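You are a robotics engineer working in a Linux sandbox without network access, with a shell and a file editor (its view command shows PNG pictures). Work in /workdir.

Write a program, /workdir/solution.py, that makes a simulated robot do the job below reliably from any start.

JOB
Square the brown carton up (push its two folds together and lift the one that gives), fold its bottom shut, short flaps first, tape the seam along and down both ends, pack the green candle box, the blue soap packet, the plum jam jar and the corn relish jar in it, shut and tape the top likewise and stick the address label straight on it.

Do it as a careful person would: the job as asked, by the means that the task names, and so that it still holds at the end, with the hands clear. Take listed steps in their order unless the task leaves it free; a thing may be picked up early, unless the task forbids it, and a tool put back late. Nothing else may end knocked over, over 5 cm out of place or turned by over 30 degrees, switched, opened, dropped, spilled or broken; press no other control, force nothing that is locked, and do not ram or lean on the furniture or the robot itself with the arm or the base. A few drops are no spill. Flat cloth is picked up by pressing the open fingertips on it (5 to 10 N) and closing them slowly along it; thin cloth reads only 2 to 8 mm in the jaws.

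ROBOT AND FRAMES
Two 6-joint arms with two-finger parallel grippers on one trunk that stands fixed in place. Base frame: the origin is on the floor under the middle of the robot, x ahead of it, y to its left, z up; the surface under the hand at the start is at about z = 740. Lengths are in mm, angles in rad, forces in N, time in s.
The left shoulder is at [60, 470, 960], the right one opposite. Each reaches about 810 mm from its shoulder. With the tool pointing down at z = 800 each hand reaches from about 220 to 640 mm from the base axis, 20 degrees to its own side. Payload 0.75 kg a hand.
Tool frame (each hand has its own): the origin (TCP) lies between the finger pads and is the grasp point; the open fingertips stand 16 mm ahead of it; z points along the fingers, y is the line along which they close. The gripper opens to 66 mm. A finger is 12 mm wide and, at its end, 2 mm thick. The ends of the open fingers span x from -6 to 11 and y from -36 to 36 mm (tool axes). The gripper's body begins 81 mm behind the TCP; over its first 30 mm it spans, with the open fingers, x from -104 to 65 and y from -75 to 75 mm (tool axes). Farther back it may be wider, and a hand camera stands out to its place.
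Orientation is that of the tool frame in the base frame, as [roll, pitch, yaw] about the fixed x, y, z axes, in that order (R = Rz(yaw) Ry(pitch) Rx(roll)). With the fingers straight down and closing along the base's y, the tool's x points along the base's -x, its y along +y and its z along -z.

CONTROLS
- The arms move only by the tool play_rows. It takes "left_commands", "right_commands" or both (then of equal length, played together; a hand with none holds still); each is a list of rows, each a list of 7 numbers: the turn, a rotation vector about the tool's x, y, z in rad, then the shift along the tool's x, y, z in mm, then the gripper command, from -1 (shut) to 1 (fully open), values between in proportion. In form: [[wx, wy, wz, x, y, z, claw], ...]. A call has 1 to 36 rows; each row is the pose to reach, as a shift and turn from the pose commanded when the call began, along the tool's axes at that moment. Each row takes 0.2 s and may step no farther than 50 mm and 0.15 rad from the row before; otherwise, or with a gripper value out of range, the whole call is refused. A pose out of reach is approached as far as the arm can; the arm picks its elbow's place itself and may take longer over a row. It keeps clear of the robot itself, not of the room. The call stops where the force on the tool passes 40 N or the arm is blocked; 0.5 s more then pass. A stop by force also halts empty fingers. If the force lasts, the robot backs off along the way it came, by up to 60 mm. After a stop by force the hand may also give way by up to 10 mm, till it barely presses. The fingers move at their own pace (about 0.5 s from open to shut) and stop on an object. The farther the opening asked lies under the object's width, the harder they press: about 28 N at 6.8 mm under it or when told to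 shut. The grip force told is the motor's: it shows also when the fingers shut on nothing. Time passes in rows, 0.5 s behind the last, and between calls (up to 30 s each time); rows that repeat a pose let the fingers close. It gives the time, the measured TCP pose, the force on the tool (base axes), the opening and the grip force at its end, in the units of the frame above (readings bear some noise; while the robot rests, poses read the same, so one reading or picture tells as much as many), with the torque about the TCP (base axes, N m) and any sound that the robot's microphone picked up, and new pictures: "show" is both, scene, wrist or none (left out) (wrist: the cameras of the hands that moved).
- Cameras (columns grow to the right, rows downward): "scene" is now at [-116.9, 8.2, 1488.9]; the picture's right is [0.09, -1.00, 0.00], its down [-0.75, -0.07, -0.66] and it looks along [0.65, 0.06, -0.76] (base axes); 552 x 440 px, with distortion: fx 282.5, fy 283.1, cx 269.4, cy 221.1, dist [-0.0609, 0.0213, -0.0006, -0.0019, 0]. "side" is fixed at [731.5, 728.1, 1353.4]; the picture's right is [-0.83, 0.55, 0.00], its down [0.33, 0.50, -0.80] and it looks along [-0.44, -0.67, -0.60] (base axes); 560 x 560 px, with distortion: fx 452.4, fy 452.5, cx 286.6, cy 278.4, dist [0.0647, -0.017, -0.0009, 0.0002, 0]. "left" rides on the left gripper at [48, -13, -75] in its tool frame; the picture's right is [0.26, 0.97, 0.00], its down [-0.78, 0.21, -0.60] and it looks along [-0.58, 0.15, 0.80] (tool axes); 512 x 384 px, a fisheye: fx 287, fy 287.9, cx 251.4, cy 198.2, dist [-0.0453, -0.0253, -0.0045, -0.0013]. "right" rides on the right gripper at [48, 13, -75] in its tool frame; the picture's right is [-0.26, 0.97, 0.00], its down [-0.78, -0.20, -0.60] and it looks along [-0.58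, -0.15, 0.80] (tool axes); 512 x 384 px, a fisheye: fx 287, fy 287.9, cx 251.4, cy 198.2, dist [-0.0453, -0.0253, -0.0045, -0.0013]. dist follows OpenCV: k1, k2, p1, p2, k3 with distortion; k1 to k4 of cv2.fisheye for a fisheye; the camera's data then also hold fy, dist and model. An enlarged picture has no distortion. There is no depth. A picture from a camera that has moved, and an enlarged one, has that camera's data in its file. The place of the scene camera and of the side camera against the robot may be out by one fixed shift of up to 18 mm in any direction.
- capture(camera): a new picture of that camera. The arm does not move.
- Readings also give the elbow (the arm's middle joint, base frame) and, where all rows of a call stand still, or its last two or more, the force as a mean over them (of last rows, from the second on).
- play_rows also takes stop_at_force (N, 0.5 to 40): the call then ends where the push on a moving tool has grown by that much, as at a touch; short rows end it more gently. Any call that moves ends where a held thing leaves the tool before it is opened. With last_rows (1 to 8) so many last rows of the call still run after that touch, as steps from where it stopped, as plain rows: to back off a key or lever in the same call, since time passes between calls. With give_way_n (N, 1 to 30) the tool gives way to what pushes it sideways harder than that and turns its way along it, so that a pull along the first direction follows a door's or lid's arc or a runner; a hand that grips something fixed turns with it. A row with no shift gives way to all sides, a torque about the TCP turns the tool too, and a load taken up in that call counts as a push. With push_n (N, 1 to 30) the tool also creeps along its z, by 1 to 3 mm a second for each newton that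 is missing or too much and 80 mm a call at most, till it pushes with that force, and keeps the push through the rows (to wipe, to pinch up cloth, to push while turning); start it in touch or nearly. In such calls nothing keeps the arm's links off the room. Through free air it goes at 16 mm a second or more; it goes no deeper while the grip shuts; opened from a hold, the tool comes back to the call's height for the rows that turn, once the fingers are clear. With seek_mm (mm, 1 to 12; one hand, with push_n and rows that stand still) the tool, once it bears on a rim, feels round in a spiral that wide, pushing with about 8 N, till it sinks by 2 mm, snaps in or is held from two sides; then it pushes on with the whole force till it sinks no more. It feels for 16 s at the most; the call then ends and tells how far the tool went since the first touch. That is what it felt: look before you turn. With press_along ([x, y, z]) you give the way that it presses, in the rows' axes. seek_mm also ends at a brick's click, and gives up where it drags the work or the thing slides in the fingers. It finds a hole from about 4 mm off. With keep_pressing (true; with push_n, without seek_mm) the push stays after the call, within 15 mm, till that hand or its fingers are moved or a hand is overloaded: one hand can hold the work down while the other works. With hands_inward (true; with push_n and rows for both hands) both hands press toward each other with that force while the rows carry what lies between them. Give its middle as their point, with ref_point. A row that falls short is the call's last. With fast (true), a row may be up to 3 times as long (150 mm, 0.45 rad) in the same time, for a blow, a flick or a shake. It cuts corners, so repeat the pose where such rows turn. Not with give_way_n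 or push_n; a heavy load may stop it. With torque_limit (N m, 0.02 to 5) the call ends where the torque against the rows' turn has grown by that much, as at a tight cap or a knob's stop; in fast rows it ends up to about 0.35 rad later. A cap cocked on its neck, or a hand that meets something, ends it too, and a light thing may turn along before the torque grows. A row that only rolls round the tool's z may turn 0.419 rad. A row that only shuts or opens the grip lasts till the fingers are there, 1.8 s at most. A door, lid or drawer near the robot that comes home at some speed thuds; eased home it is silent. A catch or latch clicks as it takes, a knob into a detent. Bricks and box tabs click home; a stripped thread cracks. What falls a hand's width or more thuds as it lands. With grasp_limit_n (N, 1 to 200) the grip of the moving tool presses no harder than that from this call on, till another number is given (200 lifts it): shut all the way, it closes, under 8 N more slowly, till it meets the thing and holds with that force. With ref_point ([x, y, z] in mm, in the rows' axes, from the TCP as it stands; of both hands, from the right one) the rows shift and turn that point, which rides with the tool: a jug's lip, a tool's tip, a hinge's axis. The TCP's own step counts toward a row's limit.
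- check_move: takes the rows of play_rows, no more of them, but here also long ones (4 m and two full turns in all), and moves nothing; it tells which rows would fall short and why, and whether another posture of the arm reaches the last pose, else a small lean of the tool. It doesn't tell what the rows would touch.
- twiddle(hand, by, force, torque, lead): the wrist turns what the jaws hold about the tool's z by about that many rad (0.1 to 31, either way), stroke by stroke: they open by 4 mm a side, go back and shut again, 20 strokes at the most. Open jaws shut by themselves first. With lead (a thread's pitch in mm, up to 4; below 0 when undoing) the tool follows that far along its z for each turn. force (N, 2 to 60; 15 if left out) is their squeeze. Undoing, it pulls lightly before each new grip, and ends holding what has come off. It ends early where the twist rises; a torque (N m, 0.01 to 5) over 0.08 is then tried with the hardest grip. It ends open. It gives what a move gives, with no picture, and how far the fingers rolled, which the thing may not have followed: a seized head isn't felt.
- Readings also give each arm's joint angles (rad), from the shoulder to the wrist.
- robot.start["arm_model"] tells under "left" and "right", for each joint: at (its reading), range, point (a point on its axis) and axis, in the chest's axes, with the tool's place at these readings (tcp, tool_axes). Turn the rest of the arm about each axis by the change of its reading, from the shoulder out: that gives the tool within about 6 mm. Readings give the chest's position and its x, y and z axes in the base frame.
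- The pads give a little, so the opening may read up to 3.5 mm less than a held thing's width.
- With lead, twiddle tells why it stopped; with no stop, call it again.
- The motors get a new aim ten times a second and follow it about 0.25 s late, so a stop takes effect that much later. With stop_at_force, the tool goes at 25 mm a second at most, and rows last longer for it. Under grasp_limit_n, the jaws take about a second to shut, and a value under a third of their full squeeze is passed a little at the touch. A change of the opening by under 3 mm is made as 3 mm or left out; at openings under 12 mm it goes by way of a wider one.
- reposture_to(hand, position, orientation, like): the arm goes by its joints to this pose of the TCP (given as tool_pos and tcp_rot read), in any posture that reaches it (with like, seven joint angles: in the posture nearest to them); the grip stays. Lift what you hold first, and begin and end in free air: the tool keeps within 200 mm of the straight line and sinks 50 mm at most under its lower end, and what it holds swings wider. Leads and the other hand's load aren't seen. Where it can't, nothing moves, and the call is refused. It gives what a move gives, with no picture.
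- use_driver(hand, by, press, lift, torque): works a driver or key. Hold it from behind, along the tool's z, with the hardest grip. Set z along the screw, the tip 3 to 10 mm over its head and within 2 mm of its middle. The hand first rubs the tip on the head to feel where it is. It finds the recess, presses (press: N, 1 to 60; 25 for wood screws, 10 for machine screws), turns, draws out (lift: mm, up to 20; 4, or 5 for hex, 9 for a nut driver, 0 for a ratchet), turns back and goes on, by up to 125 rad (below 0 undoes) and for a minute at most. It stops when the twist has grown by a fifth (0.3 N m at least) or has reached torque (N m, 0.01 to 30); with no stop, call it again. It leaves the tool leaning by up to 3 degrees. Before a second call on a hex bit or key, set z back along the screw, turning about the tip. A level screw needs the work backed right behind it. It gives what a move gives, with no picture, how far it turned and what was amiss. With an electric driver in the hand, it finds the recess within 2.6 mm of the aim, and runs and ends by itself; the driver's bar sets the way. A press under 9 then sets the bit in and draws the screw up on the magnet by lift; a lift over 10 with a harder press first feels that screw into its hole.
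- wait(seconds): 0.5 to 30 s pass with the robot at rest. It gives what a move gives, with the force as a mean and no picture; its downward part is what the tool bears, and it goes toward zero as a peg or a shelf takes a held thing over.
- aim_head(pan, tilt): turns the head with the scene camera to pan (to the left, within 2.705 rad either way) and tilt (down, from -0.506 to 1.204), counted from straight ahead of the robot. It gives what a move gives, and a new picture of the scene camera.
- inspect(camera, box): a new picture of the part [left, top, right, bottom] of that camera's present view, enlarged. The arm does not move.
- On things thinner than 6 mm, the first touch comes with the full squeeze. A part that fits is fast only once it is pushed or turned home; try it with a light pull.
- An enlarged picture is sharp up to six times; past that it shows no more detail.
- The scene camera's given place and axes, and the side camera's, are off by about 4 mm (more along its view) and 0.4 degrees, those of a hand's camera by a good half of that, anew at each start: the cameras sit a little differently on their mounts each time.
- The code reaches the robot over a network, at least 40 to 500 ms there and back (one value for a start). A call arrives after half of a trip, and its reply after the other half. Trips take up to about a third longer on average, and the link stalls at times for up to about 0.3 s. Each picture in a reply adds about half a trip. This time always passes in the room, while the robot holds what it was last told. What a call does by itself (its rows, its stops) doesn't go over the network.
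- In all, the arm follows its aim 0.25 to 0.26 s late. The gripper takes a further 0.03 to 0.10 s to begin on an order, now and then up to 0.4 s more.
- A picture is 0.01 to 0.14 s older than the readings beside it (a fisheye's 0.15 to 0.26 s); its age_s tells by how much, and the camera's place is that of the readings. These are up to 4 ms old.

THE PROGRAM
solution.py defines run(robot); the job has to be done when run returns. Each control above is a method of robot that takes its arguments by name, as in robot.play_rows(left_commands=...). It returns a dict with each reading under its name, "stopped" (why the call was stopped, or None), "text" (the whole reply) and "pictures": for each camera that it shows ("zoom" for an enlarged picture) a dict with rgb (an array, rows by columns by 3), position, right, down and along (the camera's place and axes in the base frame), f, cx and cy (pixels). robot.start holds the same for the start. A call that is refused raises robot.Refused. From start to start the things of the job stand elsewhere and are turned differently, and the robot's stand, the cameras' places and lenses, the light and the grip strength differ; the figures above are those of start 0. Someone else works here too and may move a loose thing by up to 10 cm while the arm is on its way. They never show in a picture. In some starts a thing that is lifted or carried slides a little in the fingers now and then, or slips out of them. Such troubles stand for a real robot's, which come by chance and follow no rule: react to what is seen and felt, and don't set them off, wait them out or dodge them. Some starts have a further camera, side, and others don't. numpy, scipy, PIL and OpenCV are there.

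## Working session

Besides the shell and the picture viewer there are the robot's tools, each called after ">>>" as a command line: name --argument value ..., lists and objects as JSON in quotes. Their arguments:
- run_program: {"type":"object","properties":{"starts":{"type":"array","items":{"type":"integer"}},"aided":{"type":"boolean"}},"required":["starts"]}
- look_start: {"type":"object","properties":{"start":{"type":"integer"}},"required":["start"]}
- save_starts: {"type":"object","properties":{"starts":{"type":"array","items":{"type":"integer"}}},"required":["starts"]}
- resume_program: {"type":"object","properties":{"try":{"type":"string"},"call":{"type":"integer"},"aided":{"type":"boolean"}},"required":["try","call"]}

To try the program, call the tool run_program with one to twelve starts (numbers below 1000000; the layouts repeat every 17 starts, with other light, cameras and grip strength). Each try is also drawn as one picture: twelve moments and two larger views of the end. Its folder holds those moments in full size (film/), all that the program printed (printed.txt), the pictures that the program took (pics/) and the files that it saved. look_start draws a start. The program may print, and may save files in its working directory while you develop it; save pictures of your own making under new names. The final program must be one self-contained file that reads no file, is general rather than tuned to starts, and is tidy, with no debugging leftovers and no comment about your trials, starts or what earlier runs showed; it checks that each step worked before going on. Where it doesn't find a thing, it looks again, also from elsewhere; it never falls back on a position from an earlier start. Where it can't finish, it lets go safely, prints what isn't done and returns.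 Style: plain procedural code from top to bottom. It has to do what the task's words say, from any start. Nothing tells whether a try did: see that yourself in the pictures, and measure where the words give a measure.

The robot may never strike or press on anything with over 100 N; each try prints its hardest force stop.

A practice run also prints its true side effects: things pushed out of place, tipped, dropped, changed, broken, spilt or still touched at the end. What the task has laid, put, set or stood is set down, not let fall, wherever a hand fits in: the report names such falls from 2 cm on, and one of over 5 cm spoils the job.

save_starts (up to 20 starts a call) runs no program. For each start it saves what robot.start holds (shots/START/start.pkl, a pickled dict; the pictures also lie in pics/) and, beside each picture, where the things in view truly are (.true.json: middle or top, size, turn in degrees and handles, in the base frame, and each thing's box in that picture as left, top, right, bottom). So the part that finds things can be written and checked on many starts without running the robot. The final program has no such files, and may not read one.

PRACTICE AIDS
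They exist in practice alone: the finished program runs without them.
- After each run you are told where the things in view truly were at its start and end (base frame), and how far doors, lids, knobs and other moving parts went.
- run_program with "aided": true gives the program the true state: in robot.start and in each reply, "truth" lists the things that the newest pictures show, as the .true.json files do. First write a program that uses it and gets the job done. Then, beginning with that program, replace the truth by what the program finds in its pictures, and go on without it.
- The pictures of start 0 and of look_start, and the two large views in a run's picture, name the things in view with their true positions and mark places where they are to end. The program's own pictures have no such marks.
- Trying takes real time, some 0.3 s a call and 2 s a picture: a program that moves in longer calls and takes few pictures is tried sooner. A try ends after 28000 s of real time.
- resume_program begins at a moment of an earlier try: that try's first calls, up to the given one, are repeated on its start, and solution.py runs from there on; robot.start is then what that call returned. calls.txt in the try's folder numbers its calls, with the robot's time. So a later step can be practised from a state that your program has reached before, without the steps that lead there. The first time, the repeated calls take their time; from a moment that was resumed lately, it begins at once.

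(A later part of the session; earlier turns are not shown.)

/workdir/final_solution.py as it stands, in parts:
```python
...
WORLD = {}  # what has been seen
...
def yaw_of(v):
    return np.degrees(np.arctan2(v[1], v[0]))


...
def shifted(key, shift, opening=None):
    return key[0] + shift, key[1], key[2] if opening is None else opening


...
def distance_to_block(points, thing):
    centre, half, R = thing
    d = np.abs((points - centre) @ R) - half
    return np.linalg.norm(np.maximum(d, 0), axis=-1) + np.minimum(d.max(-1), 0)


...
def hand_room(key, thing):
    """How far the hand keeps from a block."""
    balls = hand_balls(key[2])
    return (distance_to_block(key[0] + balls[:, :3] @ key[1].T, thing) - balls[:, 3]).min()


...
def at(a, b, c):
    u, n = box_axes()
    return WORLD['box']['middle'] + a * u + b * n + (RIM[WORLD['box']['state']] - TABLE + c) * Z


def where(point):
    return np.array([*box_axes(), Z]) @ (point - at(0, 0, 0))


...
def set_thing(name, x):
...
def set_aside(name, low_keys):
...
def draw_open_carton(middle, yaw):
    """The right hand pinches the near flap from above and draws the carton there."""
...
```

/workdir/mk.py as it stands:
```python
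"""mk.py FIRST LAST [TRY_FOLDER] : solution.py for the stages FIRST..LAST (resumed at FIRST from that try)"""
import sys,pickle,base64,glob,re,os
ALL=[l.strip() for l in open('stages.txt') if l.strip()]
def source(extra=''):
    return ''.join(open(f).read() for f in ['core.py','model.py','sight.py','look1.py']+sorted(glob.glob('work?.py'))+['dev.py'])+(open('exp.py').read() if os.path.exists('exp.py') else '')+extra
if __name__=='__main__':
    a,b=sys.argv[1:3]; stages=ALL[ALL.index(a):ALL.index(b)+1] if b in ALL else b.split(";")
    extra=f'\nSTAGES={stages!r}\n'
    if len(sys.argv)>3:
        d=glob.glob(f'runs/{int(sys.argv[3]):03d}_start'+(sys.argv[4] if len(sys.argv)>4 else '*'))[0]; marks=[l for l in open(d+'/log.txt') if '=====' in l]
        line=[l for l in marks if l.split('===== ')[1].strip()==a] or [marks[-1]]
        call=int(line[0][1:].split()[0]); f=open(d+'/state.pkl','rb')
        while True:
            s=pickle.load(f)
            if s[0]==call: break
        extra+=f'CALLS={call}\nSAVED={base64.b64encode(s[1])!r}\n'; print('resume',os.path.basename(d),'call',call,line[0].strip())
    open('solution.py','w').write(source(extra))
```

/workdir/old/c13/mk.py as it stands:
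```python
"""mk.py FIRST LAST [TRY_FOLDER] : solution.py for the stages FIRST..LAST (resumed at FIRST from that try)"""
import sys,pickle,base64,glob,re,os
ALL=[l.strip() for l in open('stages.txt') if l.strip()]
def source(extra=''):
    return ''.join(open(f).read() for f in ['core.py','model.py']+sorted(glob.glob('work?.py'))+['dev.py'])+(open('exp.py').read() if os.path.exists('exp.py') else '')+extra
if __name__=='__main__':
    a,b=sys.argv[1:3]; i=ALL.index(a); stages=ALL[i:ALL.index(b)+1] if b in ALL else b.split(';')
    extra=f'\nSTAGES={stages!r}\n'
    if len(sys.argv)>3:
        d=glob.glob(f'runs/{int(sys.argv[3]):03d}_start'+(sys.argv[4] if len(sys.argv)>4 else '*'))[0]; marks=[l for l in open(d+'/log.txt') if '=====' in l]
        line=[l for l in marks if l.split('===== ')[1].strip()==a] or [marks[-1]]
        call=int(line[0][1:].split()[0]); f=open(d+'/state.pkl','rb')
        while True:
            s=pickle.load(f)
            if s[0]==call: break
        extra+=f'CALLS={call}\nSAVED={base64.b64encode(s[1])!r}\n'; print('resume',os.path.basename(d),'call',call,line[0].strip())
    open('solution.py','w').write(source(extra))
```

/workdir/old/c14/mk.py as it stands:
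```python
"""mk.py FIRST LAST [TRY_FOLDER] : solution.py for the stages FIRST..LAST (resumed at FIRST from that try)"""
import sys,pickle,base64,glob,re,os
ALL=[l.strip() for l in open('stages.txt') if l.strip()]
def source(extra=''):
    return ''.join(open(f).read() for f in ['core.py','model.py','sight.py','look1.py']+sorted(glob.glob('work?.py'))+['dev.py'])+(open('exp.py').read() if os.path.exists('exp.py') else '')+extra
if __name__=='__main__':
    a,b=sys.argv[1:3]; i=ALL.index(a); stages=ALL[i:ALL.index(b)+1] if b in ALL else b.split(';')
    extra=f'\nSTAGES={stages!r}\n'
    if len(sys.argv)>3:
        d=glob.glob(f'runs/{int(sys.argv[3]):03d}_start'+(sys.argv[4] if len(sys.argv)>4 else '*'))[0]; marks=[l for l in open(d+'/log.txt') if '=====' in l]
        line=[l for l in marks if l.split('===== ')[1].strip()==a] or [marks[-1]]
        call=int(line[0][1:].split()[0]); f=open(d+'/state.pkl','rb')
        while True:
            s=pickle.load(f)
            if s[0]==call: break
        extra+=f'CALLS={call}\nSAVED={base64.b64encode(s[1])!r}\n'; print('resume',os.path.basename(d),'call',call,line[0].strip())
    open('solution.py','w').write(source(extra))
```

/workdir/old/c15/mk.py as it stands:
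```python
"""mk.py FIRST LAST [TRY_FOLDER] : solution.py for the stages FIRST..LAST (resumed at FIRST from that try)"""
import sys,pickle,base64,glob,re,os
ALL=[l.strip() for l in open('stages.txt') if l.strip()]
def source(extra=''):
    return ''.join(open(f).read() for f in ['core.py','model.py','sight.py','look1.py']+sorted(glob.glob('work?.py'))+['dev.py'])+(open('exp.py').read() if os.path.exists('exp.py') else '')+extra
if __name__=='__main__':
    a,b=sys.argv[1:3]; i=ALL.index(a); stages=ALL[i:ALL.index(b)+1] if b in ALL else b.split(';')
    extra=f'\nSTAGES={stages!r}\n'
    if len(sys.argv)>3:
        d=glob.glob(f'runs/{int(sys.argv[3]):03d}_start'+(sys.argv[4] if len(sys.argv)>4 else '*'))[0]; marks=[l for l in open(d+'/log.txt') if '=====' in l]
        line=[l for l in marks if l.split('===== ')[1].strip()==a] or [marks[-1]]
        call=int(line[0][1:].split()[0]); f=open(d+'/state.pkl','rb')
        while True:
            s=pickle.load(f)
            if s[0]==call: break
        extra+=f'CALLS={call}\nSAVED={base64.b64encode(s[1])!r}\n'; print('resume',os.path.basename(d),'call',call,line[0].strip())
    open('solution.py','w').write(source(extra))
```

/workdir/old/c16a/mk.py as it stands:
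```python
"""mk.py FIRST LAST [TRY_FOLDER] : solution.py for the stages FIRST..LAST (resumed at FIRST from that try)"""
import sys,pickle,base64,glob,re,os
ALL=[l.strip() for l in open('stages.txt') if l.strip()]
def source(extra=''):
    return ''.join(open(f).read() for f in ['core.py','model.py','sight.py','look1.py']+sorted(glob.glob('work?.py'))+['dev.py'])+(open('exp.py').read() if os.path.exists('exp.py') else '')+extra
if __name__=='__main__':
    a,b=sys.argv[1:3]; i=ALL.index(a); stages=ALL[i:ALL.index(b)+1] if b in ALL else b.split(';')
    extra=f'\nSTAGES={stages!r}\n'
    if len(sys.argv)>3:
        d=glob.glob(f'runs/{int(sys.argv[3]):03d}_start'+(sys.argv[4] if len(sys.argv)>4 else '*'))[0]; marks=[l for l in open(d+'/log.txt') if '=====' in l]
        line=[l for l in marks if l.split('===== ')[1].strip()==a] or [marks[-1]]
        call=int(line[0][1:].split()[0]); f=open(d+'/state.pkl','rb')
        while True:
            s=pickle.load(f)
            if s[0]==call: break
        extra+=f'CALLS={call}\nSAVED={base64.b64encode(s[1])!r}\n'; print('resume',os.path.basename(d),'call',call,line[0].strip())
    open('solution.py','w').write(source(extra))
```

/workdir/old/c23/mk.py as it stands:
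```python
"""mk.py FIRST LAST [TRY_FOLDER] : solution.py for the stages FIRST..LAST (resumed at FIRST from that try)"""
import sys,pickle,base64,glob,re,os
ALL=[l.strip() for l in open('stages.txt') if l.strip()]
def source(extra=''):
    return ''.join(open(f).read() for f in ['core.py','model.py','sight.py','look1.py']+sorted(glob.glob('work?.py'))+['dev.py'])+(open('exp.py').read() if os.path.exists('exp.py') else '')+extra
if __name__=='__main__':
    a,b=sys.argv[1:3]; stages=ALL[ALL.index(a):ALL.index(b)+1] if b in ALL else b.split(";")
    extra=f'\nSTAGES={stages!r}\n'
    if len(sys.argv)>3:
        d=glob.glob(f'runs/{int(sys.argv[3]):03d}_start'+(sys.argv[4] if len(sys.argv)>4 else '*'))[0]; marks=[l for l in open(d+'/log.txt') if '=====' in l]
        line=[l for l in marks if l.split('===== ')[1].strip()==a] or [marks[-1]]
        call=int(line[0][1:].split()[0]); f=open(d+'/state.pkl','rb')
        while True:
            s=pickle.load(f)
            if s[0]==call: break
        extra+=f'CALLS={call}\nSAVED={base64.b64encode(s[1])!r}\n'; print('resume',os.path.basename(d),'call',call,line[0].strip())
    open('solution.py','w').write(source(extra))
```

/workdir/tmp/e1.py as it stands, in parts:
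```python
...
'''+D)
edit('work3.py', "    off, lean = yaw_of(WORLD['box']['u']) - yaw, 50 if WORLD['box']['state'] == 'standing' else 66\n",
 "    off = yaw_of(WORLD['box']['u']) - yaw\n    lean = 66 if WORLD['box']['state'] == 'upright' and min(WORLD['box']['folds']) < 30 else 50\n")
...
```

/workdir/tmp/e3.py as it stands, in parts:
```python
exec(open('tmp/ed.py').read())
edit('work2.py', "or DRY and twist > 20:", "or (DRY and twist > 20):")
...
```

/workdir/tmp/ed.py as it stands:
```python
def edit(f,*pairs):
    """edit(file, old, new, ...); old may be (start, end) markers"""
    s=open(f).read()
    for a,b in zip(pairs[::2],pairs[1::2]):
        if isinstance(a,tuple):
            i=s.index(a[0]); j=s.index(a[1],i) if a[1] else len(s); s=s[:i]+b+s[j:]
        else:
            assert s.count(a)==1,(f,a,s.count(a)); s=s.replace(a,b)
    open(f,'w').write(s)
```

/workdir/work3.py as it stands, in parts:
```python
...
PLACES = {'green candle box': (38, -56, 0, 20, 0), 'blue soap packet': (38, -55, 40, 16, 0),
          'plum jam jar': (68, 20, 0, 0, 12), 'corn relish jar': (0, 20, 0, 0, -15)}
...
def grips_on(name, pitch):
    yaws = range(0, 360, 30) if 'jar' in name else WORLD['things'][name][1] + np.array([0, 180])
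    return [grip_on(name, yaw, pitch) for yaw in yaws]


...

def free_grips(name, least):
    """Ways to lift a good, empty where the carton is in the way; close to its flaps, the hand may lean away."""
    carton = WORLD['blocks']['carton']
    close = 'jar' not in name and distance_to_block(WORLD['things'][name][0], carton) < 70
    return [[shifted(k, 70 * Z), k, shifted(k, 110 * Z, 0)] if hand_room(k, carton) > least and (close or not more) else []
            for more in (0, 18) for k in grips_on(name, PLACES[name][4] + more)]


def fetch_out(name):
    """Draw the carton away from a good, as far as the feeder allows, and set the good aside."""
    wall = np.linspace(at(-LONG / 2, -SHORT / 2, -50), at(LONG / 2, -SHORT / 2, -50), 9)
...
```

View /workdir/tmp/m.png

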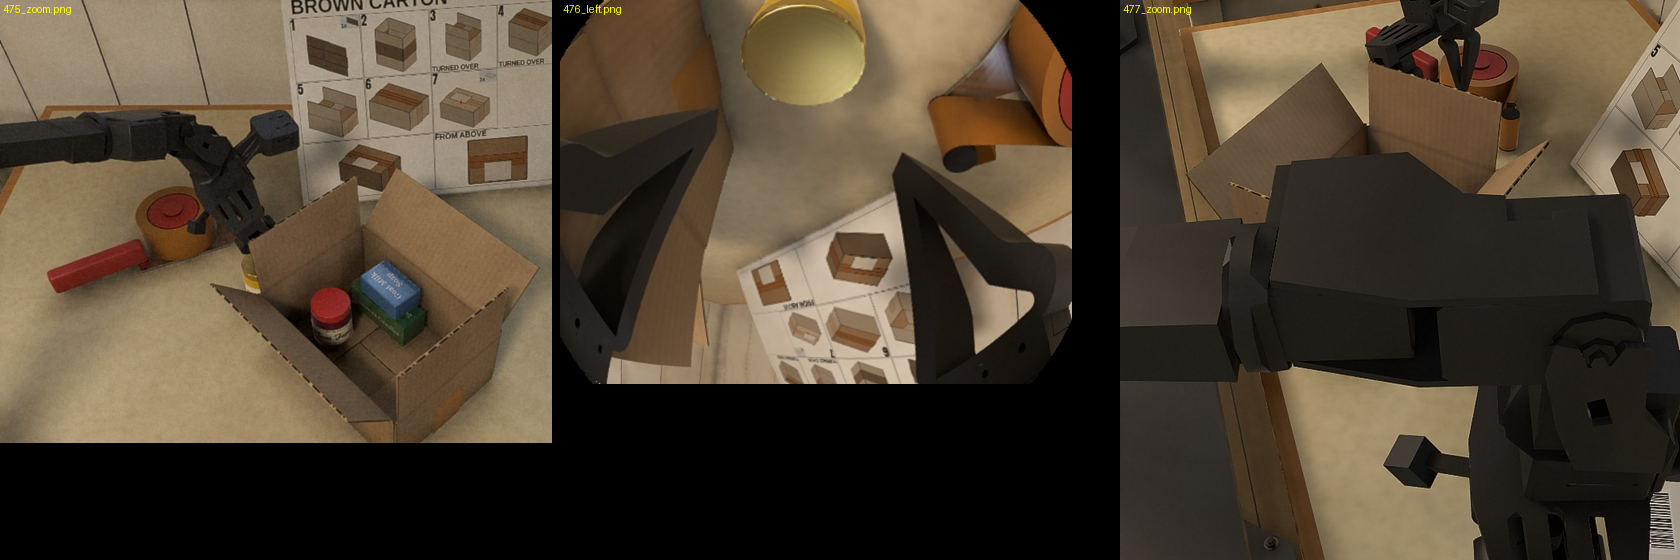

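```bash
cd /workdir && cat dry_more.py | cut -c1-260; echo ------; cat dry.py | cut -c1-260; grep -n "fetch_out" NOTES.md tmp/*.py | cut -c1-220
```

```text
------
"""Kinematics-only stand-in: dry.py [-v] START... (all stages)"""
import sys,pickle,json,glob,time,numpy as np
from scipy.spatial.transform import Rotation as Rot
import core as K, mk
class Fake:
    class Refused(Exception): pass
    def __init__(s,n):
        s.start=pickle.load(open(f'shots/{n}/start.pkl','rb')); T={}
        for f in glob.glob(f'shots/{n}/pics/*.true.json'):
            for t in json.load(open(f))['things']: T[t['name']]=t
        if 'red tape gun' not in T:
            c,y={4:((480,370),-82),9:((640,330),-82),13:((610,450),-82),14:((560,390),-60),16:((570,470),-82)}[n]
            T['red tape gun']={'name':'red tape gun','centre':[*c,769],'size':[307,125,58],'yaw':y}
        s.start['truth']=list(T.values()); s.r=dict(s.start); s.calls=0; s.pics=0
        s.cmd={h:(np.array(s.r[h+'_tool_pos']),Rot.from_euler('xyz',s.r[h+'_tcp_rot']).as_matrix()) for h in K.HANDS}
        s.q={h:np.delete(np.array(s.r[h+'_joint angles']),2) for h in K.HANDS}; s.qc={h:s.q[h].copy() for h in K.HANDS}
    def out(s,dt=0.1):
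        s.calls+=1; s.r=dict(s.r); s.r['time']=round(s.r['time']+dt,1); s.r['stopped']=None; s.r['text']=''; return s.r
    def play_rows(s,**kw):
        r=s.out(0)
        for h in K.HANDS:
            rows=kw.get(h+'_commands')
            if not rows: continue
            assert len(rows)<=36
            p0,R0=s.cmd[h]
            for row in rows:
                p=p0+R0@row[3:6]; R=R0@Rot.from_rotvec(row[:3]).as_matrix(); q=K.inverse(h,p,R,s.qc[h])
                if q is None: print('DRY: out of reach',s.M['LINK']['stage'],h,p); continue
                if np.abs(q-s.qc[h]).max()>0.7: print('DRY: jump',s.M['LINK']['stage'],h,p,(q-s.qc[h]).round(2).tolist())
                s.qc[h]=q; w,sag=K.softness(q); s.q[h]=np.clip(s.q[h],q+sag-w,q+sag+w)
            s.cmd[h]=(p,R); pm,Rm=K.forward(h,s.q[h])
            r[h+'_tool_pos']=pm.tolist(); r[h+'_tcp_rot']=Rot.from_matrix(Rm).as_euler('xyz').tolist()
            r[h+'_joint angles']=np.insert(s.q[h],2,0).tolist(); r[h+'_finger_gap']=max(33*(1+rows[-1][6]),s.width(h)); n=len(rows)
        r['time']=round(r['time']+0.2*n+0.6,1)
        return r
    def width(s,h): return s.M['LINK'].get('dry width') if h=='left' and s.M['LINK'].get('dry width') else 2.5
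    def wait(s,seconds): return s.out(seconds)
    def capture(s,camera): return s.out()
    def inspect(s,camera,box): return s.out()
    def aim_head(s,pan,tilt): return s.out()
LEAF=[[f+96,e-210,0] for f,e in zip([640,670,660,670,545,572,560,590,730,730,680,620,610,740,700,570,690],[220,230,170,130,170,230,90,160,130,110,50,170,240,160,120,150,230])]
def one(n):
    import io,contextlib
    buf=io.StringIO()
    with contextlib.redirect_stdout(buf):
        t=time.time(); R=Fake(n); M={'DRY':True,'VERBOSE':'-v' in sys.argv,'TRUE_LEAFLET':'-l' in sys.argv}; exec(compile(mk.source(f'\nSTAGES={mk.ALL!r}\n'),'sol','exec'),M); R.M=M
        def feel(ds,reach,**kw): M['play']({h:[M['shifted'](M['aim'](h),(18 if h=='right' and len(ds)>1 else 10)*d)] for h,d in ds.items()}); return True
        def survey():
            W=M['WORLD']; W.update(blocks={},things={}); M['park'](*K.HANDS); T={t['name']:t for t in R.start['truth']}; t=T['brown carton']; u=-K.heading(t['yaw'])
            M['set_box'](state='lying',middle=np.array(t['centre'])-85*u,u=u,wall=2.2,folds=[0]*4)
            for k in (*M['GOODS'],'red tape gun','address label'): M['set_thing'](k,[*T[k]['centre'][:2],T[k]['yaw']])
            M['set_thing']('leaflet',LEAF[n]); M['choose_station']()
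        for k in ('calibrate','look_at_carton','look_at','look_at_goods','look_from_hand','look_at_held_gun','likeliest','check_label','glance'): M[k]=lambda *a,**k:None
        M['look_at_held_gun']=lambda *a:True; M['is_bare']=lambda *a:np.zeros(1,bool)
        M['bottom_is_up']=lambda:M['WORLD']['box']['state']=='standing'
        M['label_slip']=lambda *k:(np.zeros(3),0)
        def grip(name,options,width,*a,g=M['grip']): M['LINK']['dry width']=width; return g(name,options,width,*a)
        def let_go(o,g=M['let_go']): M['LINK']['dry width']=0; return g(o)
        def attempt(step,*a): M['WORLD']['doubts']=[]; return step(*a)
        M.update(grip=grip,let_go=let_go,attempt=attempt)
        M['survey']=survey; exec(open('dry_more.py').read(),M)
        M['feel']=feel; M['squeeze']=lambda:12; M['press_folds']=lambda f:None; M['span']=lambda c=iter(range(0,-1000,-10)):next(c); M['bear']=lambda *a:None; M['run'](R)
    return f"--- {n}: {R.calls} calls {R.r['time']} s, cpu {time.time()-t:.0f} "+' '.join(f'{k}({v})' for k,v in M['LINK'].get('warn',{}).items() if v)+"\n"+buf.getvalue()
if __name__=='__main__':
    from multiprocessing import Pool
    starts=[int(a) for a in sys.argv[1:] if a[0]!='-'] or range(17)
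    with Pool(2) as P:
        for s in P.imap(one,starts): print(s,end='')
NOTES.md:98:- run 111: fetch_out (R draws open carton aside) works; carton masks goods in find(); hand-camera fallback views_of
tmp/e23a.py:124:def fetch_out(name):
tmp/e23a.py:139:        fetch_out(name)
tmp/e23b.py:6:('''    """Ways to lift a good that keep off''',"def fetch_out"),
```

```bash
cd /workdir && export OMP_NUM_THREADS=1 && python3 - <<'E'
exec(open('tmp/ed.py').read())
edit('work3.py', ('def free_grips(name, least):', 'def fetch_out(name):'), '''def free_grips(name, least):
    """Ways to lift a good, empty where the carton is in the way; close to its flaps, the hand may lean away."""
    centre, half, R = WORLD['blocks']['carton']
    close = 'jar' not in name and distance_to_block(WORLD['things'][name][0], (centre, half, R)) < 70
    carton = centre, half + 20 * X, R  # the upright short flaps do not give way as the long ones do
    return [[shifted(k, 70 * Z), k, shifted(k, 110 * Z, 0)] if hand_room(k, carton) > least and (close or not more) else []
            for more in (0, 18) for k in grips_on(name, PLACES[name][4] + more)]


''')
E
cat > dry_more.py <<'E'
_fetch_out = fetch_out
def fetch_out(name):
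    print('FETCH', name, where(WORLD['things'][name][0]).round()); _fetch_out(name); print('   to', WORLD['things'][name][0].round(), WORLD['box']['middle'].round())
E
python3 dry.py | grep -v option | cut -c1-160
cat >> dry_more.py <<'E'
_pack = pack
def pack(name):
    if 'relish' in name: set_thing(name, [*at(192, 37, 0)[:2], 0])
    return _pack(name)
E
python3 dry.py 14 0 1 7 12 13 | grep -v option | cut -c1-250; : > dry_more.py
```

```text
--- 0: 315 calls 793.2 s, cpu 10 lay_label:l(arm=-12)multiprocessing.pool.RemoteTraceback: 
"""
Traceback (most recent call last):
  File "/workdir/dry.py", line 62, in one
    M['feel']=feel; M['squeeze']=lambda:12; M['press_folds']=lambda f:None; M['span']=lambda c=iter(range(0,-1000,-10)):next(c); M['bear']=lambda *a:None; M['run'](R)
                                                                                                                                                           ~~~~~~~~^^^
  File "sol", line 2635, in run
  File "/workdir/dry.py", line 59, in attempt
    def attempt(step,*a): M['WORLD']['doubts']=[]; return step(*a)
                                                          ~~~~^^^^
  File "sol", line 1434, in open_carton
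  File "sol", line 2171, in clear_goods
  File "sol", line 2158, in set_aside
  File "sol", line 2110, in lower_to
TypeError: one.<locals>.feel() takes 2 positional arguments but 3 were given
"""

The above exception was the direct cause of the following exception:

Traceback (most recent call last):
  File "/workdir/dry.py", line 68, in <module>
    for s in P.imap(one,starts): print(s,end='')
             ~~~~~~^^^^^^^^^^^^
TypeError: one.<locals>.feel() takes 2 positional arguments but 3 were given
multiprocessing.pool.RemoteTraceback: 
"""
Traceback (most recent call last):
  File "/workdir/dry.py", line 62, in one
    M['feel']=feel; M['squeeze']=lambda:12; M['press_folds']=lambda f:None; M['span']=lambda c=iter(range(0,-1000,-10)):next(c); M['bear']=lambda *a:None; M['run'](R)
                                                                                                                                                           ~~~~~~~~^^^
  File "sol", line 2635, in run
  File "/workdir/dry.py", line 59, in attempt
    def attempt(step,*a): M['WORLD']['doubts']=[]; return step(*a)
                                                          ~~~~^^^^
  File "sol", line 1434, in open_carton
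  File "sol", line 2171, in clear_goods
  File "sol", line 2158, in set_aside
  File "sol", line 2110, in lower_to
TypeError: one.<locals>.feel() takes 2 positional arguments but 3 were given
"""

The above exception was the direct cause of the following exception:

Traceback (most recent call last):
  File "/workdir/dry.py", line 68, in <module>
    for s in P.imap(one,starts): print(s,end='')
             ~~~~~~^^^^^^^^^^^^
TypeError: one.<locals>.feel() takes 2 positional arguments but 3 were given
```

```bash
cd /workdir && export OMP_NUM_THREADS=1 && sed -i "s/def feel(ds,reach,\*\*kw): M\['play'\]({h:\[M\['shifted'\](M\['aim'\](h),(18/def feel(ds,reach,*a): M['play']({h:[M['shifted'](M['aim'](h),(reach-1 if a else 18/" dry.py
cat > dry_more.py <<'E'
_fetch_out = fetch_out
def fetch_out(name):
    print('FETCH', name, where(WORLD['things'][name][0]).round()); _fetch_out(name); print('   to', WORLD['things'][name][0].round(), WORLD['box']['middle'].round())
E
python3 dry.py 2>&1| grep -v option | cut -c1-160 | tail -30
cat >> dry_more.py <<'E'
_pack = pack
def pack(name):
    if 'relish' in name: set_thing(name, [*at(192, 37, 0)[:2], 0])
    return _pack(name)
E
python3 dry.py 14 0 1 7 12 13 2>&1| grep -v option | cut -c1-250 | tail -24; : > dry_more.py
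```

```text
--- 0: 315 calls 793.2 s, cpu 10 lay_label:l(arm=-12)
--- 1: 319 calls 800.4 s, cpu 10 lay_label:l(arm=-12)
--- 2: 330 calls 840.8 s, cpu 10 lay_label:l(arm=-12)
--- 3: 329 calls 833.0 s, cpu 11 pack,'blue soap packet':l7(carton=-1) lay_label:l(arm=-12)
--- 4: 328 calls 834.0 s, cpu 10 pack,'green candle box':l8(jam=-3) pack,'blue soap packet':l7(stand=-18) lay_label:l(arm=-12)
--- 5: 335 calls 827.0 s, cpu 11 lay_label:l(arm=-12)
--- 6: 333 calls 838.0 s, cpu 11 pack,'green candle box':l8(relish=-3) lay_label:l(arm=-13)
--- 7: 309 calls 787.0 s, cpu 10 lay_label:l(arm=-12)
--- 8: 321 calls 828.4 s, cpu 11 lay_label:l(arm=-14)
--- 9: 327 calls 825.0 s, cpu 10 lay_label:l(arm=-12)
--- 10: 341 calls 845.2 s, cpu 13 open_carton:r(feeder=-17) lay_label:l(arm=-12)
--- 11: 330 calls 833.6 s, cpu 12 open_carton:r(feeder=-17) pack,'green candle box':l8(jam=-5) lay_label:l(arm=-13)
--- 12: 321 calls 800.0 s, cpu 10 lay_label:l(arm=-12)
--- 13: 313 calls 802.8 s, cpu 10 lay_label:l(arm=-12)
--- 14: 327 calls 827.8 s, cpu 12 pack,'green candle box':l8(jam=-6) lay_label:l(arm=-12)
--- 15: 336 calls 844.0 s, cpu 12 lay_label:l(arm=-13)
--- 16: 311 calls 786.0 s, cpu 9 turn_over:r(table=-8,feeder=-7) lay_label:l(arm=-12)
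--- 14: 355 calls 888.4 s, cpu 11 pack,'green candle box':l8(jam=-6) lay_label:l(arm=-12)
FETCH corn relish jar [192.  37. -70.]
   to [513. 189. 774.] [367. -73. 740.]
--- 0: 343 calls 852.8 s, cpu 10 lay_label:l(arm=-12)
FETCH corn relish jar [192.  37. -70.]
   to [503. 204. 774.] [367. -73. 740.]
--- 1: 347 calls 862.2 s, cpu 10 lay_label:l(arm=-12)
FETCH corn relish jar [192.  37. -70.]
   to [543. 189. 774.] [367. -73. 740.]
--- 7: 337 calls 846.2 s, cpu 10 lay_label:l(arm=-12)
FETCH corn relish jar [192.  37. -70.]
   to [513. 189. 774.] [367. -73. 740.]
--- 12: 350 calls 867.2 s, cpu 10 lay_label:l(arm=-12)
FETCH corn relish jar [192.  37. -70.]
   to [412. 283. 774.] [367. -70. 740.]
--- 13: 341 calls 867.2 s, cpu 11 lay_label:l(arm=-12)
FETCH corn relish jar [192.  37. -70.]
   to [523. 210. 774.] [387. -82. 740.]
```

```bash
cd /workdir && cat > exp.py <<'E'
_pack = pack
_fetch_out = fetch_out
def fetch_out(name):
    print('FETCH', name, where(WORLD['things'][name][0]).round()); _fetch_out(name)
def pack(name):
    global free_place
    if 'relish' in name and not WORLD.get('staged'):
        WORLD['staged'] = True
        f = free_place
        free_place = lambda *a: (np.r_[at(228, 60, 0)[:2], WORLD['things'][name][0][2]], 85)
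        if min(distance_to_block(at(228, 60, -70), WORLD['blocks'][n]) for n in ('red tape gun', 'leaflet')) > 30:
            try: set_aside(name, [])
            finally: free_place = f
            draw_open_carton(WORLD['box']['middle'] + 38 * WORLD['box']['u'], yaw_of(WORLD['box']['u']))
        free_place = f
    return _pack(name)
E
python3 mk.py survey check_gun2; rm exp.py; python3 -c "print([(s,s%17) for s in range(238,256)])"
```

```text
[(238, 0), (239, 1), (240, 2), (241, 3), (242, 4), (243, 5), (244, 6), (245, 7), (246, 8), (247, 9), (248, 10), (249, 11), (250, 12), (251, 13), (252, 14), (253, 15), (254, 16), (255, 0)]
```

>>> run_program --starts '[238,239,240,245,251,252]' --aided true

```text
start 238: the program ran to its end; ended at 1206 s after 719 calls; force stops 0; side effects: none; picture: runs/134_start238/film.png
truly, at the start (base frame, mm): brown carton middle [330.0, 102.0, 742.0], turned -85.0 degrees; green candle box middle [404.0, 404.0, 760.0], turned -83.0 degrees; brown carton inside top [286.0, 98.0, 828.0], turned -85.0 degrees; blue soap packet middle [418.0, 279.0, 755.0], turned 7.0 degrees; plum jam jar middle [293.0, 464.0, 773.0], turned -162.0 degrees; corn relish jar middle [319.0, 370.0, 773.0], turned -106.0 degrees; address label middle [419.0, -360.0, 815.0], turned -74.0 degrees; brown carton front bottom flap middle [237.0, 94.0, 742.0], turned to 0.0 degrees (shut 90.0, open 0.0); brown carton left bottom flap middle [237.0, 129.0, 749.0], turned to 0.0 degrees (shut 90.0, open 0.0); brown carton left wall middle [327.0, 137.0, 749.0], turned to 2.0 degrees (shut 90.0, open 0.0); brown carton back bottom flap middle [252.0, -75.0, 752.0], turned to 0.0 degrees (shut 90.0, open 0.0); brown carton back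 wall middle [345.0, -67.0, 752.0], turned to 178.0 degrees (shut 90.0, open 0.0); brown carton front top flap middle [423.0, 111.0, 742.0], turned to 0.0 degrees (shut 90.0, open 0.0); brown carton left top flap middle [416.0, 146.0, 749.0], turned to 0.0 degrees (shut 90.0, open 0.0); brown carton back top flap middle [439.0, -58.0, 752.0], turned to 0.0 degrees (shut 90.0, open 0.0); red tape gun middle [596.0, 426.0, 769.0], turned -77.0 degrees
truly, at the end (base frame, mm): brown carton middle [317.0, 87.0, 792.0], turned 40.0 degrees; green candle box middle [437.0, 8.0, 767.0], turned 41.0 degrees; brown carton inside top [373.0, 21.0, 748.0], turned 40.0 degrees; blue soap packet middle [439.0, 4.0, 802.0], turned 41.0 degrees; plum jam jar middle [408.0, 80.0, 781.0], turned 149.0 degrees; corn relish jar middle [357.0, 37.0, 777.0], turned 143.0 degrees; address label middle [398.0, -16.0, 845.0], turned -50.0 degrees; label feeder middle [444.0, -353.0, 777.0], turned -74.0 degrees
truly, parts that move: brown carton front bottom flap turns from 90 (shut) to 0 (open) degrees: 0 at the start, -0.7 to 90.4 on the way, 90 at the end; brown carton left bottom flap turns from 90 (shut) to 0 (open) degrees: 0 at the start, 0 to 172 on the way, 89.7 at the end; brown carton left wall turns from 90 (shut) to 0 (open) degrees: 2 at the start, 2 to 135 on the way, 90.2 at the end; brown carton back bottom flap turns from 90 (shut) to 0 (open) degrees: 0 at the start, -13 to 90.4 on the way, 90 at the end; brown carton back wall turns from 90 (shut) to 0 (open) degrees: 178 at the start, 45 to 178 on the way, 89.8 at the end; brown carton front top flap turns from 90 (shut) to 0 (open) degrees: 0 at the start, -86.5 to 90.3 on the way, 90.1 at the end; brown carton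 left top flap turns from 90 (shut) to 0 (open) degrees: 0 at the start, -0.4 to 162.1 on the way, 93 at the end; brown carton back top flap turns from 90 (shut) to 0 (open) degrees: 0 at the start, -79.5 to 90.3 on the way, 90.2 at the end
FETCH corn relish jar [191.  57. -70.]
done 1205.0

start 239: the program ran to its end; ended at 1249 s after 722 calls; force stops 0; side effects: none; picture: runs/134_start239/film.png
truly, at the start (base frame, mm): brown carton middle [415.0, 105.0, 742.0], turned -90.0 degrees; green candle box middle [333.0, 484.0, 760.0], turned -99.0 degrees; brown carton inside top [370.0, 105.0, 828.0], turned -90.0 degrees; blue soap packet middle [410.0, 298.0, 755.0], turned -4.0 degrees; plum jam jar middle [335.0, 375.0, 773.0], turned 77.0 degrees; corn relish jar middle [324.0, 295.0, 773.0], turned -175.0 degrees; address label middle [495.0, -300.0, 815.0], turned -90.0 degrees; brown carton back bottom flap middle [321.0, -65.0, 752.0], turned to 0.0 degrees (shut 90.0, open 0.0); brown carton front bottom flap middle [321.0, 105.0, 742.0], turned to 0.0 degrees (shut 90.0, open 0.0); brown carton left bottom flap middle [325.0, 140.0, 749.0], turned to 0.0 degrees (shut 90.0, open 0.0); brown carton right bottom flap middle [325.0, -100.0, 745.0], turned to -0.0 degrees (shut 90.0, open 0.0); brown carton back wall middle [415.0, -65.0, 752.0], turned to 178.0 degrees (shut 90.0, open 0.0); brown carton left wall middle [415.0, 140.0, 749.0], turned to 2.0 degrees (shut 90.0, open 0.0); brown carton right wall middle [415.0, -100.0, 745.0], turned to 2.0 degrees (shut 90.0, open 0.0); brown carton back top flap middle [509.0, -65.0, 752.0], turned to 0.0 degrees (shut 90.0, open 0.0); brown carton front top flap middle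 [509.0, 105.0, 742.0], turned to 0.0 degrees (shut 90.0, open 0.0)
truly, at the end (base frame, mm): brown carton middle [320.0, 79.0, 792.0], turned 37.0 degrees; green candle box middle [433.0, -14.0, 767.0], turned 37.0 degrees; brown carton inside top [372.0, 9.0, 748.0], turned 37.0 degrees; blue soap packet middle [432.0, -18.0, 802.0], turned 36.0 degrees; plum jam jar middle [413.0, 68.0, 781.0], turned -128.0 degrees; corn relish jar middle [354.0, 27.0, 777.0], turned -135.0 degrees; address label middle [404.0, -23.0, 845.0], turned -53.0 degrees; red tape gun middle [551.0, 406.0, 769.0], turned -81.0 degrees
truly, parts that move: brown carton back bottom flap turns from 90 (shut) to 0 (open) degrees: 0 at the start, -12.3 to 90.3 on the way, 90 at the end; brown carton front bottom flap turns from 90 (shut) to 0 (open) degrees: 0 at the start, -2.4 to 90.3 on the way, 90 at the end; brown carton left bottom flap turns from 90 (shut) to 0 (open) degrees: 0 at the start, 0 to 172 on the way, 89.7 at the end; brown carton right bottom flap turns from 90 (shut) to 0 (open) degrees: -0 at the start, -0 to 172 on the way, 89.7 at the end; brown carton back wall turns from 90 (shut) to 0 (open) degrees: 178 at the start, 45 to 178 on the way, 91.5 at the end; brown carton left wall turns from 90 (shut) to 0 (open) degrees: 2 at the start, 2 to 135 on the way, 88.5 at the end; brown carton right wall turns from 90 (shut) to 0 (open) degrees: 2 at the start, 2 to 135 on the way, 88.5 at the end; brown carton back top flap turns from 90 (shut) to 0 (open) degrees: 0 at the start, -79.1 to 90.3 on the way, 90.2 at the end
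pack: stopped in row 5 (left hand): the held thing left the tool; the commanded pose is now the measured one
pack: stopped in row 6 (left hand): the held thing left the tool; the commanded pose is now the measured one
FETCH corn relish jar [194.  65. -70.]
done 1248.5

start 240: the program ran to its end; ended at 1386 s after 759 calls; force stops 0; side effects: none; picture: runs/134_start240/film.png
truly, at the start (base frame, mm): green candle box middle [463.0, 357.0, 760.0], turned -48.0 degrees; brown carton inside top [382.0, 7.0, 828.0], turned -86.0 degrees; blue soap packet middle [468.0, 209.0, 755.0], turned 14.0 degrees; plum jam jar middle [332.0, 316.0, 773.0], turned -75.0 degrees; corn relish jar middle [377.0, 233.0, 773.0], turned -95.0 degrees; address label middle [472.0, -403.0, 815.0], turned -129.0 degrees; brown carton front bottom flap middle [332.0, 4.0, 742.0], turned to 0.0 degrees (shut 90.0, open 0.0); brown carton back bottom flap middle [345.0, -166.0, 752.0], turned to 0.0 degrees (shut 90.0, open 0.0); brown carton left bottom flap middle [334.0, 39.0, 749.0], turned to 0.0 degrees (shut 90.0, open 0.0); brown carton back wall middle [439.0, -159.0, 752.0], turned to 178.0 degrees (shut 90.0, open 0.0); brown carton left wall middle [423.0, 46.0, 749.0], turned to 2.0 degrees (shut 90.0, open 0.0); brown carton right bottom flap middle [351.0, -201.0, 745.0], turned to -0.0 degrees (shut 90.0, open 0.0); brown carton right wall middle [441.0, -194.0, 745.0], turned to 2.0 degrees (shut 90.0, open 0.0); brown carton front top flap middle [520.0, 17.0, 742.0], turned to 0.0 degrees (shut 90.0, open 0.0); brown carton back top flap middle [532.0, -152.0, 752.0], turned to 0.0 degrees (shut 90.0, open 0.0); brown carton left top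 flap middle [513.0, 52.0, 749.0], turned to 0.0 degrees (shut 90.0, open 0.0)
truly, at the end (base frame, mm): brown carton middle [331.0, 80.0, 792.0], turned 35.0 degrees; green candle box middle [437.0, -13.0, 767.0], turned 35.0 degrees; brown carton inside top [381.0, 9.0, 748.0], turned 35.0 degrees; blue soap packet middle [442.0, -23.0, 802.0], turned -146.0 degrees; plum jam jar middle [426.0, 62.0, 781.0], turned -101.0 degrees; corn relish jar middle [371.0, 26.0, 777.0], turned 151.0 degrees; address label middle [407.0, -22.0, 845.0], turned -54.0 degrees; label feeder middle [457.0, -414.0, 777.0], turned -135.0 degrees
truly, parts that move: brown carton front bottom flap turns from 90 (shut) to 0 (open) degrees: 0 at the start, -0.2 to 90.5 on the way, 90 at the end; brown carton back bottom flap turns from 90 (shut) to 0 (open) degrees: 0 at the start, -12.8 to 90.4 on the way, 90 at the end; brown carton left bottom flap turns from 90 (shut) to 0 (open) degrees: 0 at the start, 0 to 172 on the way, 89.7 at the end; brown carton back wall turns from 90 (shut) to 0 (open) degrees: 178 at the start, 45 to 178 on the way, 90.9 at the end; brown carton left wall turns from 90 (shut) to 0 (open) degrees: 2 at the start, 2 to 135 on the way, 89.1 at the end; brown carton right bottom flap turns from 90 (shut) to 0 (open) degrees: -0 at the start, -0 to 172 on the way, 89.7 at the end; brown carton right wall turns from 90 (shut) to 0 (open) degrees: 2 at the start, 2 to 135 on the way, 89.1 at the end; brown carton front top flap turns from 90 (shut) to 0 (open) degrees: 0 at the start, -86.2 to 90.3 on the way, 90.1 at the end
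FETCH corn relish jar [194.  62. -70.]
done 1384.8

start 245: the program ran to its end; ended at 1372 s after 696 calls; force stops 0; side effects: none; picture: runs/134_start245/film.png
truly, at the start (base frame, mm): brown carton middle [403.0, 64.0, 742.0], turned -90.0 degrees; green candle box middle [413.0, 453.0, 760.0], turned -109.0 degrees; brown carton inside top [358.0, 64.0, 828.0], turned -90.0 degrees; blue soap packet middle [441.0, 319.0, 755.0], turned -40.0 degrees; plum jam jar middle [288.0, 420.0, 773.0], turned -90.0 degrees; corn relish jar middle [305.0, 323.0, 773.0], turned -60.0 degrees; address label middle [471.0, -297.0, 815.0], turned -98.0 degrees; brown carton front bottom flap middle [309.0, 65.0, 742.0], turned to 0.0 degrees (shut 90.0, open 0.0); brown carton left bottom flap middle [313.0, 100.0, 749.0], turned to 0.0 degrees (shut 90.0, open 0.0); brown carton left wall middle [403.0, 99.0, 749.0], turned to 2.0 degrees (shut 90.0, open 0.0); brown carton back bottom flap middle [307.0, -105.0, 752.0], turned to 0.0 degrees (shut 90.0, open 0.0); brown carton back wall middle [401.0, -106.0, 752.0], turned to 178.0 degrees (shut 90.0, open 0.0); brown carton front top flap middle [496.0, 63.0, 742.0], turned to 0.0 degrees (shut 90.0, open 0.0); brown carton left top flap middle [493.0, 98.0, 749.0], turned to 0.0 degrees (shut 90.0, open 0.0); brown carton back top flap middle [495.0, -107.0, 752.0], turned to 0.0 degrees (shut 90.0, open 0.0); label feeder middle [497.0, -300.0, 777.0], turned -98.0 degrees
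truly, at the end (base frame, mm): brown carton middle [319.0, 82.0, 792.0], turned 44.0 degrees; green candle box middle [441.0, 6.0, 767.0], turned 46.0 degrees; brown carton inside top [379.0, 20.0, 748.0], turned 44.0 degrees; blue soap packet middle [450.0, 6.0, 802.0], turned -137.0 degrees; plum jam jar middle [413.0, 82.0, 781.0], turned -137.0 degrees; corn relish jar middle [364.0, 33.0, 777.0], turned -168.0 degrees; address label middle [411.0, -12.0, 845.0], turned -46.0 degrees; label feeder middle [497.0, -300.0, 777.0], turned -98.0 degrees
truly, parts that move: brown carton front bottom flap turns from 90 (shut) to 0 (open) degrees: 0 at the start, -1 to 90.7 on the way, 90 at the end; brown carton left bottom flap turns from 90 (shut) to 0 (open) degrees: 0 at the start, 0 to 172 on the way, 89.7 at the end; brown carton left wall turns from 90 (shut) to 0 (open) degrees: 2 at the start, 2 to 135 on the way, 91.2 at the end; brown carton back bottom flap turns from 90 (shut) to 0 (open) degrees: 0 at the start, -17.4 to 90.5 on the way, 90 at the end; brown carton back wall turns from 90 (shut) to 0 (open) degrees: 178 at the start, 45 to 178 on the way, 88.8 at the end; brown carton front top flap turns from 90 (shut) to 0 (open) degrees: 0 at the start, -83.1 to 90.3 on the way, 90.1 at the end; brown carton left top flap turns from 90 (shut) to 0 (open) degrees: 0 at the start, -1.4 to 161.8 on the way, 92.4 at the end; brown carton back top flap turns from 90 (shut) to 0 (open) degrees: 0 at the start, -83.1 to 90.3 on the way, 90.3 at the end
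FETCH corn relish jar [194.  53. -70.]
done 1369.5

start 251: the program ran to its end; ended at 1322 s after 718 calls; force stops 0; side effects: none; picture: runs/134_start251/film.png
truly, at the start (base frame, mm): brown carton middle [468.0, 83.0, 742.0], turned -109.0 degrees; green candle box middle [461.0, 463.0, 760.0], turned -77.0 degrees; brown carton inside top [425.0, 98.0, 828.0], turned -109.0 degrees; blue soap packet middle [373.0, 302.0, 755.0], turned 78.0 degrees; plum jam jar middle [478.0, 327.0, 773.0], turned 92.0 degrees; corn relish jar middle [337.0, 486.0, 773.0], turned 129.0 degrees; address label middle [430.0, -314.0, 815.0], turned -68.0 degrees; brown carton back bottom flap middle [324.0, -47.0, 752.0], turned to 0.0 degrees (shut 90.0, open 0.0); brown carton back wall middle [413.0, -77.0, 752.0], turned to 178.0 degrees (shut 90.0, open 0.0); brown carton right bottom flap middle [316.0, -82.0, 745.0], turned to -0.0 degrees (shut 90.0, open 0.0); brown carton right wall middle [401.0, -111.0, 745.0], turned to 2.0 degrees (shut 90.0, open 0.0); brown carton front bottom flap middle [379.0, 114.0, 742.0], turned to 0.0 degrees (shut 90.0, open 0.0); brown carton back top flap middle [502.0, -108.0, 752.0], turned to 0.0 degrees (shut 90.0, open 0.0); brown carton left bottom flap middle [394.0, 146.0, 749.0], turned to 0.0 degrees (shut 90.0, open 0.0); brown carton left wall middle [479.0, 117.0, 749.0], turned to 2.0 degrees (shut 90.0, open 0.0); brown carton front top flap middle [556.0, 53.0, 742.0], turned to 0.0 degrees (shut 90.0, open 0.0)
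truly, at the end (base frame, mm): brown carton middle [351.0, 84.0, 792.0], turned 39.0 degrees; green candle box middle [464.0, -4.0, 767.0], turned 41.0 degrees; brown carton inside top [406.0, 16.0, 748.0], turned 39.0 degrees; blue soap packet middle [469.0, -6.0, 802.0], turned -142.0 degrees; plum jam jar middle [445.0, 76.0, 781.0], turned 73.0 degrees; address label middle [437.0, -16.0, 845.0], turned -51.0 degrees; label feeder middle [454.0, -304.0, 777.0], turned -68.0 degrees
truly, parts that move: brown carton back bottom flap turns from 90 (shut) to 0 (open) degrees: 0 at the start, -12.8 to 90.4 on the way, 90 at the end; brown carton back wall turns from 90 (shut) to 0 (open) degrees: 178 at the start, 45 to 178 on the way, 90.5 at the end; brown carton right bottom flap turns from 90 (shut) to 0 (open) degrees: -0 at the start, -0 to 172 on the way, 89.7 at the end; brown carton right wall turns from 90 (shut) to 0 (open) degrees: 2 at the start, 2 to 135 on the way, 89.5 at the end; brown carton front bottom flap turns from 90 (shut) to 0 (open) degrees: 0 at the start, -0.4 to 90.5 on the way, 90 at the end; brown carton back top flap turns from 90 (shut) to 0 (open) degrees: 0 at the start, -77.4 to 90.3 on the way, 90.2 at the end; brown carton left bottom flap turns from 90 (shut) to 0 (open) degrees: 0 at the start, 0 to 172 on the way, 89.7 at the end; brown carton left wall turns from 90 (shut) to 0 (open) degrees: 2 at the start, 2 to 135 on the way, 89.5 at the end
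FETCH corn relish jar [194.  55. -70.]
done 1320.7

start 252: the program ran to its end; ended at 1487 s after 703 calls; force stops 0; side effects: none; picture: runs/134_start252/film.png
truly, at the start (base frame, mm): brown carton middle [348.0, -29.0, 742.0], turned -78.0 degrees; green candle box middle [390.0, 375.0, 760.0], turned 84.0 degrees; brown carton inside top [305.0, -39.0, 828.0], turned -78.0 degrees; blue soap packet middle [288.0, 239.0, 755.0], turned 179.0 degrees; plum jam jar middle [315.0, 392.0, 773.0], turned -75.0 degrees; corn relish jar middle [335.0, 171.0, 773.0], turned -80.0 degrees; address label middle [536.0, -420.0, 815.0], turned -112.0 degrees; brown carton left wall middle [341.0, 5.0, 749.0], turned to 2.0 degrees (shut 90.0, open 0.0); brown carton left bottom flap middle [253.0, -15.0, 749.0], turned to 0.0 degrees (shut 90.0, open 0.0); brown carton front bottom flap middle [257.0, -50.0, 742.0], turned to 0.0 degrees (shut 90.0, open 0.0); brown carton left top flap middle [428.0, 24.0, 749.0], turned to 0.0 degrees (shut 90.0, open 0.0); brown carton front top flap middle [440.0, -9.0, 742.0], turned to 0.0 degrees (shut 90.0, open 0.0); brown carton back wall middle [385.0, -195.0, 752.0], turned to 178.0 degrees (shut 90.0, open 0.0); brown carton back bottom flap middle [293.0, -216.0, 752.0], turned to 0.0 degrees (shut 90.0, open 0.0); brown carton back top flap middle [476.0, -175.0, 752.0], turned to 0.0 degrees (shut 90.0, open 0.0); red tape gun middle [574.0, 343.0, 769.0], turned -61.0 degrees
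truly, at the end (base frame, mm): brown carton middle [326.0, 77.0, 792.0], turned 38.0 degrees; green candle box middle [441.0, -10.0, 767.0], turned 39.0 degrees; brown carton inside top [379.0, 9.0, 748.0], turned 38.0 degrees; blue soap packet middle [441.0, -18.0, 802.0], turned 39.0 degrees; plum jam jar middle [422.0, 69.0, 781.0], turned -97.0 degrees; corn relish jar middle [367.0, 25.0, 777.0], turned -161.0 degrees; address label middle [414.0, -20.0, 845.0], turned -51.0 degrees; label feeder middle [561.0, -430.0, 777.0], turned -112.0 degrees
truly, parts that move: brown carton left wall turns from 90 (shut) to 0 (open) degrees: 2 at the start, 2 to 135 on the way, 88.6 at the end; brown carton left bottom flap turns from 90 (shut) to 0 (open) degrees: 0 at the start, 0 to 170.3 on the way, 89.7 at the end; brown carton front bottom flap turns from 90 (shut) to 0 (open) degrees: 0 at the start, -1.7 to 90.6 on the way, 90 at the end; brown carton left top flap turns from 90 (shut) to 0 (open) degrees: 0 at the start, -1.6 to 159.4 on the way, 91.2 at the end; brown carton front top flap turns from 90 (shut) to 0 (open) degrees: 0 at the start, -86.5 to 90.3 on the way, 90.1 at the end; brown carton back wall turns from 90 (shut) to 0 (open) degrees: 178 at the start, 45 to 178 on the way, 91.4 at the end; brown carton back bottom flap turns from 90 (shut) to 0 (open) degrees: 0 at the start, -12.8 to 90.4 on the way, 90 at the end; brown carton back top flap turns from 90 (shut) to 0 (open) degrees: 0 at the start, -80.8 to 90.3 on the way, 90.2 at the end
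FETCH corn relish jar [192.  64. -70.]
done 1483.3
```

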